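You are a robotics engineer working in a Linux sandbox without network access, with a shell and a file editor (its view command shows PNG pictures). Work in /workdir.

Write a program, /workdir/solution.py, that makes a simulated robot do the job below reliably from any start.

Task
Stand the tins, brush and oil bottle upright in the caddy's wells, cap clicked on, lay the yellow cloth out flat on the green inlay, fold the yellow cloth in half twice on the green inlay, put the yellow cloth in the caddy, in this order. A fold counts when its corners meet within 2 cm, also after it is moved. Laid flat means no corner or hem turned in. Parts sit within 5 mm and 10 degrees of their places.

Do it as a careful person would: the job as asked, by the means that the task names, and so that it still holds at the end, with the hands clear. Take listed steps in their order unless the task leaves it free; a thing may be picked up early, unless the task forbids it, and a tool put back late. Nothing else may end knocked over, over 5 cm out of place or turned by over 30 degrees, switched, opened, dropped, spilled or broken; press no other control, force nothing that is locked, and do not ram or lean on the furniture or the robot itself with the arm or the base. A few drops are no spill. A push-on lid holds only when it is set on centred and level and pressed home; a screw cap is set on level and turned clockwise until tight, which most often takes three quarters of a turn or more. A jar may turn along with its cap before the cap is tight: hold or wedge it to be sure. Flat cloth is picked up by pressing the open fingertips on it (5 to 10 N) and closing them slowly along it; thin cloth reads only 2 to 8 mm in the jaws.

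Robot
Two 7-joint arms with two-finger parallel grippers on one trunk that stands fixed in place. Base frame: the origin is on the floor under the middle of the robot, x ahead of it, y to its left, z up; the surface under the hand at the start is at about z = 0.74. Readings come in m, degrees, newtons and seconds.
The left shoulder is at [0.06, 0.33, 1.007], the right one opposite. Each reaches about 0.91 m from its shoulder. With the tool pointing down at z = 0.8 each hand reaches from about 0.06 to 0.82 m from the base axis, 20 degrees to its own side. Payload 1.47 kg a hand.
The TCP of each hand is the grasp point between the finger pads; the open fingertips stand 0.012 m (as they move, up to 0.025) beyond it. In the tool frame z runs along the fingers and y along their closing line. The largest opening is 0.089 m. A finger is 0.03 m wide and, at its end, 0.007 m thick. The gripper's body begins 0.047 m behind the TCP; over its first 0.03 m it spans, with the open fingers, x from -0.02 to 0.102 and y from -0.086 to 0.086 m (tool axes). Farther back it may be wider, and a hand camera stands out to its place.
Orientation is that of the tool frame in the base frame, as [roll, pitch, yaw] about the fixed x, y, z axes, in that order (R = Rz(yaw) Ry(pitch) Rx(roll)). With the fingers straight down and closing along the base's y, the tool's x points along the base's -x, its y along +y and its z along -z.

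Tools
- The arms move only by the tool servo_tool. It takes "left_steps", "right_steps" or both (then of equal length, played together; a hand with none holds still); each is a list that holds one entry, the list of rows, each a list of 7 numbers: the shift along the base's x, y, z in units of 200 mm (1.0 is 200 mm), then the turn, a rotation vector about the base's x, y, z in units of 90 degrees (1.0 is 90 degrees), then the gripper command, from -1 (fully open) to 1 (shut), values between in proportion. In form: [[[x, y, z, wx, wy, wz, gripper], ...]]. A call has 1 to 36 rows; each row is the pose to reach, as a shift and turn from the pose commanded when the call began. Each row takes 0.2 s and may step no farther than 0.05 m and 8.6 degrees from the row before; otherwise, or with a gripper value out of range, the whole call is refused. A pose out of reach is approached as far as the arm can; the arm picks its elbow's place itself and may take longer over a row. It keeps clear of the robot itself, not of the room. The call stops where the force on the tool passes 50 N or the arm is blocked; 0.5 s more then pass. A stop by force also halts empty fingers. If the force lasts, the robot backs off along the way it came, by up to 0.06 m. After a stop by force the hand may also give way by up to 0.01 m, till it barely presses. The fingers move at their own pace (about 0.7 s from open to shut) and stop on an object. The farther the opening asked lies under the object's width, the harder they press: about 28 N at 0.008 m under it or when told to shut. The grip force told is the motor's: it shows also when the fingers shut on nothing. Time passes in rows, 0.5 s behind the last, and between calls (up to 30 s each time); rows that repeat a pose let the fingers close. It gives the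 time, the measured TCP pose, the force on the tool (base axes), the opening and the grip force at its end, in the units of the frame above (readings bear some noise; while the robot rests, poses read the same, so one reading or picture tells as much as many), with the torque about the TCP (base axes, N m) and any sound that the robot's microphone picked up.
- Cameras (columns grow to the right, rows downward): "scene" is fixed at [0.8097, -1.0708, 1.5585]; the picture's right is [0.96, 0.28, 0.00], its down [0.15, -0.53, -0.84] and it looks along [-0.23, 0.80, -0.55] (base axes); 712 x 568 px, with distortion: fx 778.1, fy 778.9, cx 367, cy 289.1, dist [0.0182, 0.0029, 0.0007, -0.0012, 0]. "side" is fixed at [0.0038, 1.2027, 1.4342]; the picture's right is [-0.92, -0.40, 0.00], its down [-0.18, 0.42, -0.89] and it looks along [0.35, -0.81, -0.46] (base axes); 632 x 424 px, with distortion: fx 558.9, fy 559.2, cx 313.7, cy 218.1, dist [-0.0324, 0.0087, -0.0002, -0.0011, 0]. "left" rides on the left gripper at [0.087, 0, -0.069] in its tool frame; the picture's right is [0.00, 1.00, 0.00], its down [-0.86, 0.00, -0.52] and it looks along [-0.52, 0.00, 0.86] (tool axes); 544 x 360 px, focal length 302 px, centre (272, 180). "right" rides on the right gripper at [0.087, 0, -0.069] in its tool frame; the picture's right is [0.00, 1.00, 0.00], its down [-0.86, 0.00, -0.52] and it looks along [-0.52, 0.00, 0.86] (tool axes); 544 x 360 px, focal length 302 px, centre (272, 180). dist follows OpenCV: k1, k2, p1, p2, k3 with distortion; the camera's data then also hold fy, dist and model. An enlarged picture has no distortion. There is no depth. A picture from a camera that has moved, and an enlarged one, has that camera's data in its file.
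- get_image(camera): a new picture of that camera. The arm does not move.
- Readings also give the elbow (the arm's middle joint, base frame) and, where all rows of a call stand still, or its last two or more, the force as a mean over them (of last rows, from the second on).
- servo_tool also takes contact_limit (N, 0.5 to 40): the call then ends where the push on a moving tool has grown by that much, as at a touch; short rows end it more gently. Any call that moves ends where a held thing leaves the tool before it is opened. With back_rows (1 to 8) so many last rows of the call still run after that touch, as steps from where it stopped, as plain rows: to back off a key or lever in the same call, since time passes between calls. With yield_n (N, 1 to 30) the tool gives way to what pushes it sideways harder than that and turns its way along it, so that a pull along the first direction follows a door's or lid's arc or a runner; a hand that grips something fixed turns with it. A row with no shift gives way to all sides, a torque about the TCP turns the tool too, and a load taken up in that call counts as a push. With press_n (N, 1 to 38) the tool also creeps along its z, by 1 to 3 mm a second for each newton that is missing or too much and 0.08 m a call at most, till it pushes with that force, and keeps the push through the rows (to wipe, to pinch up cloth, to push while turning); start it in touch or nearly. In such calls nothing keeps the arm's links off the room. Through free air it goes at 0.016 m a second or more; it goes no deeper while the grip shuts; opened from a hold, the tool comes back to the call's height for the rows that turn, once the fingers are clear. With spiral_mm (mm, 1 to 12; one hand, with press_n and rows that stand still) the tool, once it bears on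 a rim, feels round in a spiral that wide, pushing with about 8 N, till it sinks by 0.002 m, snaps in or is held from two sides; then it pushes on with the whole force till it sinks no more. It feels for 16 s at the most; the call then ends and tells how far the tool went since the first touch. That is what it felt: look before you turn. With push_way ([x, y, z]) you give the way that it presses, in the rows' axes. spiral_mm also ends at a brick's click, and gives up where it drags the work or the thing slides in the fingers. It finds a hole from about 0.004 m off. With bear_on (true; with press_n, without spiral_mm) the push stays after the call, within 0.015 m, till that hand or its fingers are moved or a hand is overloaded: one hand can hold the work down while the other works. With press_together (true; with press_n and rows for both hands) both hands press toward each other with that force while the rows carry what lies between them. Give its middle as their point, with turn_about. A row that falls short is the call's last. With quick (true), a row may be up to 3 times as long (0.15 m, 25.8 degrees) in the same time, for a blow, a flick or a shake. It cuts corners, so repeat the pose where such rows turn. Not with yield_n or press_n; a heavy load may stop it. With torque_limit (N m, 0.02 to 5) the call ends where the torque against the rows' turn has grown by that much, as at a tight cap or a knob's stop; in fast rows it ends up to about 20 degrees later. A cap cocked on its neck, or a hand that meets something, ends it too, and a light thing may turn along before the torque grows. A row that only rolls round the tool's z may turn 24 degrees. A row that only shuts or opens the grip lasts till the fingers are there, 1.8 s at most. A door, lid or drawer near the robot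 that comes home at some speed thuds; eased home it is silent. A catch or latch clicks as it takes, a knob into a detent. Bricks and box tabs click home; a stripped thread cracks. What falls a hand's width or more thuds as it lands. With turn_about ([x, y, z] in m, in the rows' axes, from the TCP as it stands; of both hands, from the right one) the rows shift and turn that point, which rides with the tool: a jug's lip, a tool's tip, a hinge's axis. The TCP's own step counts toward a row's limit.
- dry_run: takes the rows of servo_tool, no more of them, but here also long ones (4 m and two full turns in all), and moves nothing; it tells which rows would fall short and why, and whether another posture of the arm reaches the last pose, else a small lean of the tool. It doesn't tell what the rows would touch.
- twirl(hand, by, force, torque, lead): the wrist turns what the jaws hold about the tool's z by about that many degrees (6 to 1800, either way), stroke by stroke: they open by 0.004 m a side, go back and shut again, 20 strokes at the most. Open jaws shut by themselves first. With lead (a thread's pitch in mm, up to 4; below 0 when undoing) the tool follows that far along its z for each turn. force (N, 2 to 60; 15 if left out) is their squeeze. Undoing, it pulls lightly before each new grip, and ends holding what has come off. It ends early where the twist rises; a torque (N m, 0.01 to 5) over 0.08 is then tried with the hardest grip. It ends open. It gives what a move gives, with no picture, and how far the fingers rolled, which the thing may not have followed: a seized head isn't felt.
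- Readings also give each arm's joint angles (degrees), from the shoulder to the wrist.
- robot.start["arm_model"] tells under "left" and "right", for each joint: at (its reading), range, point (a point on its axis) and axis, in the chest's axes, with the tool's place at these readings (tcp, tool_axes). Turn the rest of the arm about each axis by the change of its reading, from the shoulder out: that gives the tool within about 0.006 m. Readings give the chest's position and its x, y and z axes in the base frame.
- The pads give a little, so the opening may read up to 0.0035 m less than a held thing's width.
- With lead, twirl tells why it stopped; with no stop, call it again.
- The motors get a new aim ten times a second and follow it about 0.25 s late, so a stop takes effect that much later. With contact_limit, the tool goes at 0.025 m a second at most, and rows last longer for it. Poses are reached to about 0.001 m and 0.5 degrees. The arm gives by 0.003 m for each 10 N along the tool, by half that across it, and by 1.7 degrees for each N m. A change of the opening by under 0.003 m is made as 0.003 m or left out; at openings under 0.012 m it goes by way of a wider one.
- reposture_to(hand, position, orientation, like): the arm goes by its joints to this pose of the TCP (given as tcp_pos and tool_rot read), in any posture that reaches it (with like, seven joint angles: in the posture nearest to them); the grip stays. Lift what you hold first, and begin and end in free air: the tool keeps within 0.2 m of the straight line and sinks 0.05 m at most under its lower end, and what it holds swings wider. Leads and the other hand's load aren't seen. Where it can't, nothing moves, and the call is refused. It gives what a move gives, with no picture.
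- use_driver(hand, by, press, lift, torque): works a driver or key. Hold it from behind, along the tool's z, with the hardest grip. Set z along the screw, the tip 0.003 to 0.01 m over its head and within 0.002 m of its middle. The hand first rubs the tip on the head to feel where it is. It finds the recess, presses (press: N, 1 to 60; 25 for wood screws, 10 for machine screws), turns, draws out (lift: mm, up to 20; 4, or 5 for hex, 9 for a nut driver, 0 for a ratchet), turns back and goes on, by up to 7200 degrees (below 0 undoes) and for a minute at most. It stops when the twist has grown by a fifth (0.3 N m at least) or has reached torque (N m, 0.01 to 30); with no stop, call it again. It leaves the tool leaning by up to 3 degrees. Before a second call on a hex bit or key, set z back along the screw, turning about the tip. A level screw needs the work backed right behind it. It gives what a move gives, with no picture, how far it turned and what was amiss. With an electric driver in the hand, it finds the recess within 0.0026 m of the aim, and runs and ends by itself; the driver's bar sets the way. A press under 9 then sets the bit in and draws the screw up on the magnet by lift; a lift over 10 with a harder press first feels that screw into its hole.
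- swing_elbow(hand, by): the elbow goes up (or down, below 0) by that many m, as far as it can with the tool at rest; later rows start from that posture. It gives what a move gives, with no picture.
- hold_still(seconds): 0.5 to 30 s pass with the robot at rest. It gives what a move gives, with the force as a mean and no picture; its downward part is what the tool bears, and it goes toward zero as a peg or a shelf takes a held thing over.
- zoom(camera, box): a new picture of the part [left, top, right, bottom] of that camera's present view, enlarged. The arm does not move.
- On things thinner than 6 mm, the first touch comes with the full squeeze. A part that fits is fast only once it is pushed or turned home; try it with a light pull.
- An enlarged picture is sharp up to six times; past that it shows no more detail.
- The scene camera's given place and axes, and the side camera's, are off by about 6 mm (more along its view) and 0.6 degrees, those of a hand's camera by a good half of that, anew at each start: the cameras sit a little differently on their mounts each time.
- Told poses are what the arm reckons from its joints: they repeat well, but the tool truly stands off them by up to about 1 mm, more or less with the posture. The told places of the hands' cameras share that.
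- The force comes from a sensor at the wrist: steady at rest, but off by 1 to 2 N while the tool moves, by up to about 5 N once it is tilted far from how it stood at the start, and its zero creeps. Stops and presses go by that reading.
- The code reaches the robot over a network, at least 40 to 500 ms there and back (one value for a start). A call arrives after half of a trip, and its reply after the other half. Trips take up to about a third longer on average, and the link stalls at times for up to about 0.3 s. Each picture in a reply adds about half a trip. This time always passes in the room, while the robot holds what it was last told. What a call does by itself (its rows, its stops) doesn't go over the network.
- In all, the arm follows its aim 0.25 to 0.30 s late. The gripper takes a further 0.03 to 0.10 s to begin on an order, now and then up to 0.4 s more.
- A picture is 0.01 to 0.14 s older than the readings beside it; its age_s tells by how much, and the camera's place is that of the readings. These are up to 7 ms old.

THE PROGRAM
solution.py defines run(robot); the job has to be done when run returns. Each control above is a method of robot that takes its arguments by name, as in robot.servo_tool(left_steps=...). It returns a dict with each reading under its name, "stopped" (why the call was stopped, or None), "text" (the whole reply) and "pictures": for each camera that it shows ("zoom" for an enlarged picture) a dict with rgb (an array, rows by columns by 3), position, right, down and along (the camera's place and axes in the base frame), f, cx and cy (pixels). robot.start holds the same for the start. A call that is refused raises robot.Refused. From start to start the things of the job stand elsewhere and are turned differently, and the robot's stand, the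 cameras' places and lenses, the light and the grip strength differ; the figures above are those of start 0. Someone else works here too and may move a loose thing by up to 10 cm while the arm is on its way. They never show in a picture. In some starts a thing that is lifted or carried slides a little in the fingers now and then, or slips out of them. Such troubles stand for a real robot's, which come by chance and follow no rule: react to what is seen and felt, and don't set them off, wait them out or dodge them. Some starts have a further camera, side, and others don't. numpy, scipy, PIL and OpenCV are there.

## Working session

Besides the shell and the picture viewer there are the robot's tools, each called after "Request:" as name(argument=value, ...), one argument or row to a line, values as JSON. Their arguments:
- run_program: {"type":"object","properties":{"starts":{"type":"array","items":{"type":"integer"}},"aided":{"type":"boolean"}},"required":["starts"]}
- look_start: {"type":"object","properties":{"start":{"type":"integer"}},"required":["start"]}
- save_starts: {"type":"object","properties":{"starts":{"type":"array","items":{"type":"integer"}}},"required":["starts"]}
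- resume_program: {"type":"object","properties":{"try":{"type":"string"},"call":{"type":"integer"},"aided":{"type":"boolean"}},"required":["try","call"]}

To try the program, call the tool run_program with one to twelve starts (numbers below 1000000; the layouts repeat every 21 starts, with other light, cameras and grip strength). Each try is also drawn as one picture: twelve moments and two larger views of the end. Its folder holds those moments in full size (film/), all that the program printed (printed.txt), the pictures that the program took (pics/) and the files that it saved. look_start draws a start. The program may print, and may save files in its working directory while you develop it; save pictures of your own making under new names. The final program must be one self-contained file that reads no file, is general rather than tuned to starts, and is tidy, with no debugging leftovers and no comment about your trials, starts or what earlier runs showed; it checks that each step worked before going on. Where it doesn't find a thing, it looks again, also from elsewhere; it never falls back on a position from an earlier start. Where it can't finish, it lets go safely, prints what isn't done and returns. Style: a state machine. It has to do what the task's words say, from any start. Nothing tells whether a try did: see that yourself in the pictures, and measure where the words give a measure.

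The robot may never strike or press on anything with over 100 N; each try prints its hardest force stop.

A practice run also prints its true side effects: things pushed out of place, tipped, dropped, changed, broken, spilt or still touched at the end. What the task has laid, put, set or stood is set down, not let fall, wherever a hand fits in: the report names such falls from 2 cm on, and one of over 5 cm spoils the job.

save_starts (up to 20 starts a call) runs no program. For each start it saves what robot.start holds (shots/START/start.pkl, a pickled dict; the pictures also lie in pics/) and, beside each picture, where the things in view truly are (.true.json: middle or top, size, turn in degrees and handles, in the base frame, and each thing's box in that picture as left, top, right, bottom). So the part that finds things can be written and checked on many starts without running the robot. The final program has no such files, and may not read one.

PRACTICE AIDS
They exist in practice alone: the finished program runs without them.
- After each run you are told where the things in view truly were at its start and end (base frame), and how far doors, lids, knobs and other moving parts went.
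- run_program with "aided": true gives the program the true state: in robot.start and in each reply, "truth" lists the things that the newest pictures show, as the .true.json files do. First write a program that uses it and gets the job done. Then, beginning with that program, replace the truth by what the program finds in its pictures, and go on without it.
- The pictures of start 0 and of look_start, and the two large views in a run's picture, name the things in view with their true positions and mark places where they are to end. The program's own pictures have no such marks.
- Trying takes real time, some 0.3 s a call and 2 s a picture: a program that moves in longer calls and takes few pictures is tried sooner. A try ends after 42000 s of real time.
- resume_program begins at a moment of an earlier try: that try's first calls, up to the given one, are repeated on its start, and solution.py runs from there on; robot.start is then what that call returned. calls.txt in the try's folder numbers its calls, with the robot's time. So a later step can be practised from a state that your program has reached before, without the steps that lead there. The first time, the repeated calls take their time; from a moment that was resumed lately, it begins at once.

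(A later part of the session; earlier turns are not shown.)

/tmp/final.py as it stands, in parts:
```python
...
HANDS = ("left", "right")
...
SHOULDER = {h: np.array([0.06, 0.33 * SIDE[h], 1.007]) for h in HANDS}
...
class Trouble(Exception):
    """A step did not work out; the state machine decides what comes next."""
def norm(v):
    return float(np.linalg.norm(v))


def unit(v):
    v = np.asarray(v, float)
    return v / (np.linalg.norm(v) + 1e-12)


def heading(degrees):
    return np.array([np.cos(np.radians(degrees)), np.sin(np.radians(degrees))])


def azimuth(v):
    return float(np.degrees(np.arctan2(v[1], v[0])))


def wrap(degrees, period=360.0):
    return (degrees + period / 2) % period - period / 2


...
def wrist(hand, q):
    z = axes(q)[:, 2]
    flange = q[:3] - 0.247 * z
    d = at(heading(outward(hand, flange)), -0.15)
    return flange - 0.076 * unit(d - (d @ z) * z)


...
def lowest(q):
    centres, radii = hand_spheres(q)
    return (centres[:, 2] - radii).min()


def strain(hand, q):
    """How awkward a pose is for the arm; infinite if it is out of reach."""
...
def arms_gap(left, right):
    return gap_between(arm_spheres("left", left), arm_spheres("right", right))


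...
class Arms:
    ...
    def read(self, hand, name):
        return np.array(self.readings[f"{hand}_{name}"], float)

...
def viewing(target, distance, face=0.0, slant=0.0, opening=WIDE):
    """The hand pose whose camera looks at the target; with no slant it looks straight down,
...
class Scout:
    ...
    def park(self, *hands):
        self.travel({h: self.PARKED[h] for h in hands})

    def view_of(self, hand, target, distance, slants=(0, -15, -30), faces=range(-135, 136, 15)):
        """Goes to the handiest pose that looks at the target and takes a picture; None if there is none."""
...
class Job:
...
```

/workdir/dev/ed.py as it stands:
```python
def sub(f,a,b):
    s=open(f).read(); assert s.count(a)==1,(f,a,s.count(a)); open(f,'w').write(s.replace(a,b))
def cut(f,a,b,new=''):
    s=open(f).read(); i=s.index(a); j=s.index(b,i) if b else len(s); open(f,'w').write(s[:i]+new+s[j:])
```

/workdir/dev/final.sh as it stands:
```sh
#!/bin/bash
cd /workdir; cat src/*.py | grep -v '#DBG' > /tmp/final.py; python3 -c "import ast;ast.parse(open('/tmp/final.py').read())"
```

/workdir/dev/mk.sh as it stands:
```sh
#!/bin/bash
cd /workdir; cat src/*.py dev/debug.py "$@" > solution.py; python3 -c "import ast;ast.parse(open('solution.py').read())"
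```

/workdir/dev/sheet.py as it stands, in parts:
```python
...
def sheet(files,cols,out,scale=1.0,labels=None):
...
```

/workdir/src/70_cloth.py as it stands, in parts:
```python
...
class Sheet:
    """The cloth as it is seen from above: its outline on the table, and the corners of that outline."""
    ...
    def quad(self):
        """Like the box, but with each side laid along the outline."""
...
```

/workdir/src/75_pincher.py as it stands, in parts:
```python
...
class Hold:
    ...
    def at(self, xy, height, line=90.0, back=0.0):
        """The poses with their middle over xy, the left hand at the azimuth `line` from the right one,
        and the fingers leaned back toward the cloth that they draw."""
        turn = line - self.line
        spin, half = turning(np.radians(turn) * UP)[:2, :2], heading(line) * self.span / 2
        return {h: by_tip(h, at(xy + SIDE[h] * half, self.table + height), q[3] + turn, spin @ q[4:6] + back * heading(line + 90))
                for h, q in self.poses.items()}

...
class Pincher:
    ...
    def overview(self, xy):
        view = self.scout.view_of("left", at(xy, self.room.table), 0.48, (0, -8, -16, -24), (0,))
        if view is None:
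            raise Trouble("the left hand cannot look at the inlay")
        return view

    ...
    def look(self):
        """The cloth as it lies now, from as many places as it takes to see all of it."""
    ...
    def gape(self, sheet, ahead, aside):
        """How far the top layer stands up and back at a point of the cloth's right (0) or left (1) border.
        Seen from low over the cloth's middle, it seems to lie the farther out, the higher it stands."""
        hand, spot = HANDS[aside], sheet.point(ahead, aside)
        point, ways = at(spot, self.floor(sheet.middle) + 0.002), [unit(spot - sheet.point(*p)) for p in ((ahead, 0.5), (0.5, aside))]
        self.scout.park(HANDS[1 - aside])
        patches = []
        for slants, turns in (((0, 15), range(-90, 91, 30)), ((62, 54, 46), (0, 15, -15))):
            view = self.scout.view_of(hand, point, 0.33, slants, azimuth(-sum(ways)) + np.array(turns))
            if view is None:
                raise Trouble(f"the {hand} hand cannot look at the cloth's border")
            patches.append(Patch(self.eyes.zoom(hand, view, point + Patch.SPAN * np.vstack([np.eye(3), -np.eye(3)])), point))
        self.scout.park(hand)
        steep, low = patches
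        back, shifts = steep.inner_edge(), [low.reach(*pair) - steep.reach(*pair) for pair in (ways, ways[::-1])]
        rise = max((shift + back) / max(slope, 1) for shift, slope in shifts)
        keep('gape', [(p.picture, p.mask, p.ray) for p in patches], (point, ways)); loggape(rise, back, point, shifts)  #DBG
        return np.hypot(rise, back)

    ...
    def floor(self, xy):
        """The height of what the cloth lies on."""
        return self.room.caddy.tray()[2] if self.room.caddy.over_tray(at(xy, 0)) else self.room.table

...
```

```bash
cd /workdir && python3 - <<'EOF'
exec(open('/workdir/dev/ed.py').read())
cut('src/75_pincher.py','        hand, spot = HANDS[aside]','            if view is None:\n                raise Trouble(f"the {hand} hand cannot look at the cloth','''        spot, patches = sheet.point(ahead, aside), []
        point, ways = at(spot, self.floor(sheet.middle) + 0.002), [unit(spot - sheet.point(*p)) for p in ((ahead, 0.5), (0.5, aside))]
        hand, other = HANDS if spot[1] > 0 else HANDS[::-1]
        self.scout.park(other)
        for slants, faces in (((0, -15), (-30, 0, 30)), ((62, 54), azimuth(-sum(ways)) + np.array([0, 12, -12]))):
            view = self.scout.view_of(hand, point, 0.3, slants, faces)
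''')
EOF
dev/final.sh; cat > /tmp/r.py <<'EOF'
exec(open('/workdir/dev/fs.py').read().split("if __name")[0])
for near,right in itertools.product((0.305,0.46),(-0.18,-0.03)):
  cx,cy=near+0.24,right-0.14
  for name,spot,az in (('f1R',(near+0.01,right+0.03),45),('f1L',(near+0.01,right+0.33),-45),('f2R',(near,right+0.125),45),('f2L',(near,right+0.335),-45),('hemR',(near+0.13,right+0.03),45),('hemL',(near+0.13,right+0.33),-45),('trN',(cx-0.105,cy+0.105),-45),('trF',(cx+0.105,cy+0.105),-135)):
    hand,other=HANDS if spot[1]>0 else HANDS[::-1]; out=[]
    for slants,faces in (((0,-15),(-30,0,30)),((62,54),az+np.array([0,12,-12]))):
        o=[]
        for (rank,slant),face in itertools.product(enumerate(slants),faces):
            q=viewing(at(spot,0.742),0.3,wrap(face),slant); up=max(0,0.74+0.105-lowest(q)); q[2]+=up
            o.append((round(strain(hand,q)+rank+abs(q[3])/170,1),slant,int(face),round(up,3),round(arms_gap(*({hand:q,other:Scout.PARKED[other]}[h] for h in HANDS)),2),round(norm(wrist(hand,q)-SHOULDER[hand]),2)))
        out.append(tuple(map(float,min(o))))
    print(near,right,name,hand,*out)
EOF
python3 /tmp/r.py
```

```text
0.305 -0.18 f1R right (1.3, 0.0, -30.0, 0.0, 0.31, 0.26) (1.4, 62.0, 33.0, 0.0, 0.3, 0.54)
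0.305 -0.18 f1L left (1.3, 0.0, 30.0, 0.0, 0.31, 0.26) (1.4, 62.0, -33.0, 0.0, 0.3, 0.54)
0.305 -0.18 f2R right (0.2, 0.0, -30.0, 0.0, 0.22, 0.33) (1.7, 62.0, 33.0, 0.0, 0.22, 0.59)
0.305 -0.18 f2L left (1.4, 0.0, 30.0, 0.0, 0.32, 0.25) (1.4, 62.0, -33.0, 0.0, 0.29, 0.53)
0.305 -0.18 hemR right (0.5, 0.0, -30.0, 0.0, 0.31, 0.31) (2.2, 54.0, 57.0, 0.0, 0.26, 0.57)
0.305 -0.18 hemL left (0.5, 0.0, 30.0, 0.0, 0.31, 0.31) (2.2, 54.0, -57.0, 0.0, 0.26, 0.57)
0.305 -0.18 trN right (1.1, 0.0, -30.0, 0.0, 0.37, 0.27) (1.0, 62.0, -57.0, 0.0, 0.6, 0.49)
0.305 -0.18 trF right (0.0, 0.0, 0.0, 0.0, 0.47, 0.39) (0.8, 62.0, -123.0, 0.0, 0.58, 0.38)
0.305 -0.03 f1R right (0.2, 0.0, -30.0, 0.0, 0.18, 0.38) (2.3, 54.0, 33.0, 0.0, 0.17, 0.59)
0.305 -0.03 f1L left (2.7, 0.0, 30.0, 0.0, 0.46, 0.16) (1.4, 62.0, -57.0, 0.0, 0.31, 0.43)
0.305 -0.03 f2R left (0.6, 0.0, 30.0, 0.0, 0.26, 0.3) (0.7, 62.0, 57.0, 0.0, 0.52, 0.34)
0.305 -0.03 f2L left (2.8, 0.0, 30.0, 0.0, 0.46, 0.16) (1.4, 62.0, -57.0, 0.0, 0.31, 0.42)
0.305 -0.03 hemR right (0.0, 0.0, 0.0, 0.0, 0.24, 0.34) (inf, 54.0, 33.0, 0.0, 0.24, 0.67)
0.305 -0.03 hemL left (1.8, 0.0, 30.0, 0.0, 0.46, 0.22) (1.3, 62.0, -57.0, 0.0, 0.36, 0.53)
0.305 -0.03 trN right (0.2, 0.0, -30.0, 0.0, 0.23, 0.37) (0.7, 62.0, -57.0, 0.0, 0.51, 0.47)
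0.305 -0.03 trF right (0.0, 0.0, 0.0, 0.0, 0.32, 0.45) (1.2, 62.0, -123.0, 0.0, 0.52, 0.37)
0.46 -0.18 f1R right (0.2, 0.0, -30.0, 0.0, 0.31, 0.33) (2.6, 54.0, 57.0, 0.0, 0.28, 0.6)
0.46 -0.18 f1L left (0.2, 0.0, 30.0, 0.0, 0.31, 0.33) (2.6, 54.0, -57.0, 0.0, 0.28, 0.6)
0.46 -0.18 f2R right (0.2, 0.0, -30.0, 0.0, 0.21, 0.39) (inf, 54.0, 33.0, 0.0, 0.29, 0.66)
0.46 -0.18 f2L left (0.3, 0.0, 30.0, 0.0, 0.31, 0.32) (2.4, 54.0, -57.0, 0.0, 0.28, 0.59)
0.46 -0.18 hemR right (0.0, 0.0, 0.0, 0.0, 0.4, 0.36) (inf, 54.0, 33.0, 0.0, 0.4, 0.73)
0.46 -0.18 hemL left (0.0, 0.0, 0.0, 0.0, 0.4, 0.36) (inf, 54.0, -57.0, 0.0, 0.33, 0.7)
0.46 -0.18 trN right (0.0, 0.0, 0.0, 0.0, 0.46, 0.34) (2.4, 54.0, -57.0, 0.0, 0.6, 0.61)
0.46 -0.18 trF right (0.0, 0.0, 0.0, 0.0, 0.5, 0.53) (0.8, 62.0, -123.0, 0.0, 0.61, 0.53)
0.46 -0.03 f1R right (0.0, 0.0, 0.0, 0.0, 0.25, 0.36) (inf, 54.0, 33.0, 0.0, 0.26, 0.7)
0.46 -0.03 f1L left (1.4, 0.0, 30.0, 0.0, 0.45, 0.25) (1.3, 62.0, -57.0, 0.0, 0.37, 0.56)
0.46 -0.03 f2R left (0.2, 0.0, 30.0, 0.0, 0.25, 0.36) (0.8, 62.0, 57.0, 0.0, 0.55, 0.49)
0.46 -0.03 f2L left (1.5, 0.0, 30.0, 0.0, 0.46, 0.24) (1.3, 62.0, -57.0, 0.0, 0.37, 0.55)
0.46 -0.03 hemR right (0.0, 0.0, 0.0, 0.0, 0.25, 0.44) (inf, 54.0, 33.0, 0.0, 0.31, 0.8)
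0.46 -0.03 hemL left (0.2, 0.0, -30.0, 0.0, 0.55, 0.34) (inf, 54.0, -57.0, 0.0, 0.43, 0.64)
0.46 -0.03 trN right (0.0, 0.0, 0.0, 0.0, 0.31, 0.4) (1.6, 62.0, -57.0, 0.0, 0.55, 0.62)
0.46 -0.03 trF right (0.1, 0.0, 0.0, 0.0, 0.39, 0.58) (1.1, 62.0, -123.0, 0.0, 0.54, 0.52)
```

```bash
cd /workdir && python3 - <<'EOF'
exec(open('/workdir/dev/ed.py').read())
cut('src/75_pincher.py','        hand, other = HANDS if','            if view is None:\n                raise Trouble(f"the {hand} hand cannot look at the cloth','''        inward = -unit(ways[0] + abs(2 * ahead - 1) * ways[1])
        hand, other = HANDS if (spot + 0.22 * inward)[1] > 0 else HANDS[::-1]
        self.scout.park(other)
        for slants, faces in (((0, -15), range(-60, 61, 30)), ((62, 54, 46), azimuth(inward) + np.array([0, 10, -10]))):
            view = self.scout.view_of(hand, point, 0.3, slants, faces)
''')
s=open('/tmp/r.py').read()
s=s.replace("HANDS if spot[1]>0","HANDS if spot[1]+0.22*heading(az)[1]>0").replace("(-30,0,30)),((62,54),az+np.array([0,12,-12]","range(-60,61,30)),((62,54,46),az+np.array([0,10,-10]").replace("0.13,right+0.03),45","0.13,right+0.03),68").replace("0.13,right+0.33),-45","0.13,right+0.33),-68").replace("(-0.18,-0.03)","(-0.19,-0.165,-0.11,-0.03)")
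open('/tmp/r.py','w').write(s)
EOF
dev/final.sh; python3 /tmp/r.py
```

```text
0.305 -0.19 f1R right (0.6, 0.0, -60.0, 0.0, 0.27, 0.33) (1.4, 62.0, 35.0, 0.0, 0.29, 0.53)
0.305 -0.19 f1L right (0.0, 0.0, 0.0, 0.0, 0.13, 0.43) (0.3, 62.0, -55.0, 0.0, 0.3, 0.41)
0.305 -0.19 f2R left (0.0, 0.0, 0.0, 0.0, 0.19, 0.36) (0.3, 62.0, 55.0, 0.0, 0.36, 0.37)
0.305 -0.19 f2L right (0.0, 0.0, 0.0, 0.0, 0.13, 0.43) (0.3, 62.0, -55.0, 0.0, 0.29, 0.41)
0.305 -0.19 hemR left (0.0, 0.0, 0.0, 0.0, 0.1, 0.48) (0.3, 62.0, 58.0, 0.0, 0.32, 0.51)
0.305 -0.19 hemL right (0.0, 0.0, 0.0, 0.0, 0.12, 0.46) (0.3, 62.0, -58.0, 0.0, 0.33, 0.5)
0.305 -0.19 trN right (0.4, 0.0, -60.0, 0.0, 0.31, 0.35) (1.1, 62.0, -55.0, 0.0, 0.61, 0.5)
0.305 -0.19 trF right (0.0, 0.0, 0.0, 0.0, 0.48, 0.39) (0.8, 62.0, -125.0, 0.0, 0.58, 0.38)
0.305 -0.165 f1R left (0.0, 0.0, 0.0, 0.0, 0.14, 0.42) (0.3, 62.0, 45.0, 0.0, 0.29, 0.46)
0.305 -0.165 f1L left (0.7, 0.0, 60.0, 0.0, 0.28, 0.32) (1.4, 62.0, -35.0, 0.0, 0.3, 0.53)
0.305 -0.165 f2R left (0.0, 0.0, 0.0, 0.0, 0.22, 0.33) (0.3, 62.0, 55.0, 0.0, 0.39, 0.36)
0.305 -0.165 f2L left (0.8, 0.0, 60.0, 0.0, 0.28, 0.32) (1.4, 62.0, -35.0, 0.0, 0.3, 0.52)
0.305 -0.165 hemR left (0.0, 0.0, 0.0, 0.0, 0.12, 0.46) (0.3, 62.0, 58.0, 0.0, 0.34, 0.5)
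0.305 -0.165 hemL right (0.0, 0.0, 0.0, 0.0, 0.1, 0.48) (0.3, 62.0, -58.0, 0.0, 0.31, 0.51)
0.305 -0.165 trN right (0.4, 0.0, -60.0, 0.0, 0.29, 0.36) (1.0, 62.0, -55.0, 0.0, 0.6, 0.49)
0.305 -0.165 trF right (0.0, 0.0, 0.0, 0.0, 0.45, 0.39) (0.9, 62.0, -125.0, 0.0, 0.57, 0.37)
0.305 -0.11 f1R left (0.0, 0.0, 0.0, 0.0, 0.18, 0.37) (0.3, 62.0, 55.0, 0.0, 0.35, 0.39)
0.305 -0.11 f1L left (1.1, 0.0, 60.0, 0.0, 0.33, 0.28) (1.4, 62.0, -35.0, 0.0, 0.34, 0.5)
0.305 -0.11 f2R left (0.2, 0.0, 30.0, 0.0, 0.19, 0.37) (0.4, 62.0, 55.0, 0.0, 0.44, 0.35)
0.305 -0.11 f2L left (1.2, 0.0, 60.0, 0.0, 0.33, 0.28) (1.4, 62.0, -35.0, 0.0, 0.34, 0.49)
0.305 -0.11 hemR left (0.0, 0.0, 0.0, 0.0, 0.17, 0.41) (0.4, 62.0, 58.0, 0.0, 0.38, 0.48)
0.305 -0.11 hemL left (0.4, 0.0, 60.0, 0.0, 0.31, 0.35) (1.3, 62.0, -78.0, 0.0, 0.21, 0.52)
0.305 -0.11 trN right (0.4, 0.0, -60.0, 0.0, 0.23, 0.4) (0.9, 62.0, -55.0, 0.0, 0.58, 0.48)
0.305 -0.11 trF right (0.0, 0.0, 0.0, 0.0, 0.4, 0.41) (1.0, 62.0, -125.0, 0.0, 0.56, 0.36)
0.305 -0.03 f1R left (0.2, 0.0, 30.0, 0.0, 0.18, 0.38) (0.4, 62.0, 55.0, 0.0, 0.42, 0.36)
0.305 -0.03 f1L left (1.9, 0.0, 60.0, 0.0, 0.41, 0.23) (1.4, 62.0, -55.0, 0.0, 0.32, 0.44)
0.305 -0.03 f2R left (0.6, 0.0, 30.0, 0.0, 0.26, 0.3) (0.7, 62.0, 55.0, 0.0, 0.51, 0.35)
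0.305 -0.03 f2L left (2.0, 0.0, 60.0, 0.0, 0.41, 0.22) (1.4, 62.0, -55.0, 0.0, 0.32, 0.43)
0.305 -0.03 hemR left (0.0, 0.0, 0.0, 0.0, 0.24, 0.34) (0.4, 62.0, 68.0, 0.0, 0.46, 0.42)
0.305 -0.03 hemL left (0.8, 0.0, 60.0, 0.0, 0.39, 0.3) (1.2, 62.0, -78.0, 0.0, 0.28, 0.47)
0.305 -0.03 trN right (0.2, 0.0, -30.0, 0.0, 0.23, 0.37) (0.7, 62.0, -55.0, 0.0, 0.51, 0.48)
0.305 -0.03 trF right (0.0, 0.0, 0.0, 0.0, 0.32, 0.45) (1.2, 62.0, -125.0, 0.0, 0.51, 0.36)
0.46 -0.19 f1R right (0.3, 0.0, -30.0, 0.0, 0.32, 0.32) (2.6, 54.0, 55.0, 0.0, 0.29, 0.6)
0.46 -0.19 f1L right (0.0, 0.0, 0.0, 0.0, 0.11, 0.47) (0.3, 62.0, -55.0, 0.0, 0.35, 0.55)
0.46 -0.19 f2R left (0.0, 0.0, 0.0, 0.0, 0.18, 0.41) (0.5, 62.0, 55.0, 0.0, 0.41, 0.52)
0.46 -0.19 f2L right (0.0, 0.0, 0.0, 0.0, 0.11, 0.47) (0.3, 62.0, -55.0, 0.0, 0.34, 0.54)
0.46 -0.19 hemR left (0.0, 0.0, 0.0, 0.0, 0.09, 0.55) (0.5, 62.0, 78.0, 0.0, 0.39, 0.56)
0.46 -0.19 hemL right (0.0, 0.0, 0.0, 0.0, 0.11, 0.54) (0.5, 62.0, -78.0, 0.0, 0.4, 0.55)
0.46 -0.19 trN right (0.0, 0.0, 0.0, 0.0, 0.47, 0.33) (2.5, 54.0, -55.0, 0.0, 0.6, 0.61)
0.46 -0.19 trF right (0.0, 0.0, 0.0, 0.0, 0.51, 0.53) (0.8, 62.0, -125.0, 0.0, 0.62, 0.53)
0.46 -0.165 f1R left (0.0, 0.0, 0.0, 0.0, 0.11, 0.47) (0.3, 62.0, 55.0, 0.0, 0.35, 0.55)
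0.46 -0.165 f1L left (0.3, 0.0, 30.0, 0.0, 0.32, 0.32) (2.5, 54.0, -55.0, 0.0, 0.3, 0.59)
0.46 -0.165 f2R left (0.0, 0.0, 0.0, 0.0, 0.21, 0.39) (0.5, 62.0, 55.0, 0.0, 0.43, 0.51)
0.46 -0.165 f2L left (0.4, 0.0, 60.0, 0.0, 0.26, 0.39) (2.3, 54.0, -55.0, 0.0, 0.3, 0.58)
0.46 -0.165 hemR left (0.0, 0.0, 0.0, 0.0, 0.12, 0.53) (0.5, 62.0, 78.0, 0.0, 0.41, 0.55)
0.46 -0.165 hemL right (0.0, 0.0, 0.0, 0.0, 0.09, 0.56) (0.5, 62.0, -78.0, 0.0, 0.38, 0.56)
0.46 -0.165 trN right (0.0, 0.0, 0.0, 0.0, 0.45, 0.34) (2.4, 54.0, -55.0, 0.0, 0.59, 0.61)
0.46 -0.165 trF right (0.0, 0.0, 0.0, 0.0, 0.49, 0.54) (0.9, 62.0, -125.0, 0.0, 0.61, 0.52)
0.46 -0.11 f1R left (0.0, 0.0, 0.0, 0.0, 0.17, 0.42) (0.4, 62.0, 55.0, 0.0, 0.4, 0.53)
0.46 -0.11 f1L left (0.4, 0.0, 60.0, 0.0, 0.31, 0.37) (2.0, 62.0, -55.0, 0.0, 0.32, 0.61)
0.46 -0.11 f2R left (0.0, 0.0, 0.0, 0.0, 0.26, 0.34) (0.6, 62.0, 55.0, 0.0, 0.47, 0.5)
0.46 -0.11 f2L left (0.4, 0.0, 60.0, 0.0, 0.31, 0.36) (1.8, 62.0, -55.0, 0.0, 0.32, 0.6)
0.46 -0.11 hemR left (0.0, 0.0, 0.0, 0.0, 0.17, 0.49) (0.5, 62.0, 78.0, 0.0, 0.45, 0.53)
0.46 -0.11 hemL left (0.0, 0.0, 0.0, 0.0, 0.47, 0.33) (2.6, 54.0, -78.0, 0.0, 0.33, 0.61)
0.46 -0.11 trN right (0.0, 0.0, 0.0, 0.0, 0.39, 0.36) (2.3, 54.0, -55.0, 0.0, 0.57, 0.61)
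0.46 -0.11 trF right (0.0, 0.0, 0.0, 0.0, 0.45, 0.55) (1.0, 62.0, -125.0, 0.0, 0.58, 0.52)
0.46 -0.03 f1R left (0.0, 0.0, 0.0, 0.0, 0.25, 0.36) (0.6, 62.0, 55.0, 0.0, 0.46, 0.51)
0.46 -0.03 f1L left (0.4, 0.0, 60.0, 0.0, 0.39, 0.33) (1.3, 62.0, -55.0, 0.0, 0.38, 0.57)
0.46 -0.03 f2R left (0.2, 0.0, 30.0, 0.0, 0.25, 0.36) (0.8, 62.0, 55.0, 0.0, 0.55, 0.5)
0.46 -0.03 f2L left (0.5, 0.0, 60.0, 0.0, 0.39, 0.32) (1.3, 62.0, -55.0, 0.0, 0.38, 0.56)
0.46 -0.03 hemR left (0.0, 0.0, 0.0, 0.0, 0.25, 0.44) (0.5, 62.0, 68.0, 0.0, 0.52, 0.57)
0.46 -0.03 hemL left (0.2, 0.0, -30.0, 0.0, 0.55, 0.34) (1.5, 62.0, -78.0, 0.0, 0.35, 0.6)
0.46 -0.03 trN right (0.0, 0.0, 0.0, 0.0, 0.31, 0.4) (1.7, 62.0, -55.0, 0.0, 0.55, 0.63)
0.46 -0.03 trF right (0.1, 0.0, 0.0, 0.0, 0.39, 0.58) (1.2, 62.0, -125.0, 0.0, 0.54, 0.52)
```

```bash
cd /workdir && sed -i 's/(spot + 0.22 \* inward)/(spot + 0.24 * inward)/' src/75_pincher.py && cat > dev/lab21.py <<'EOF'

class _Fake:
    point=Sheet.point
    def __init__(s,x0,x1,y0,y1): s.quad=np.array([(x0,y0),(x0,y1),(x1,y1),(x1,y0)]); s.middle=s.quad.mean(0)
def _look(self):
    global cloth_coloured
    F=self.folder; sheet=F.look(); n,r=F.inlay.near,F.inlay.right; cx,cy=self.room.caddy.top[:2]
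    for a in (0,1):
        try: F.gape(sheet,0,a)
        except (Trouble,ValueError) as e: print('real',a,repr(e))
    cloth_coloured=lambda p: np.ones(p.shape[:2],bool)
    f1=_Fake(n+0.01,n+0.22,r+0.03,r+0.33); f2=_Fake(n,n+0.15,r+0.125,r+0.335); tr=_Fake(cx-0.105,cx+0.105,cy-0.045,cy+0.105); fl=_Fake(n,n+0.41,r+0.03,r+0.33)
    for name,S,ah,a in (('f1',f1,0,0),('f1',f1,0,1),('f2',f2,0,0),('hem',fl,0.3,0),('hem',fl,0.3,1),('tr',tr,0,1),('tr',tr,1,1)):
        try: F.gape(S,ah,a)
        except (Trouble,ValueError) as e: print(name,ah,a,repr(e))
    return self.finish
Job.look_at_cloth=_look
EOF
dev/mk.sh dev/lab21.py
```

```text
(no output)
```

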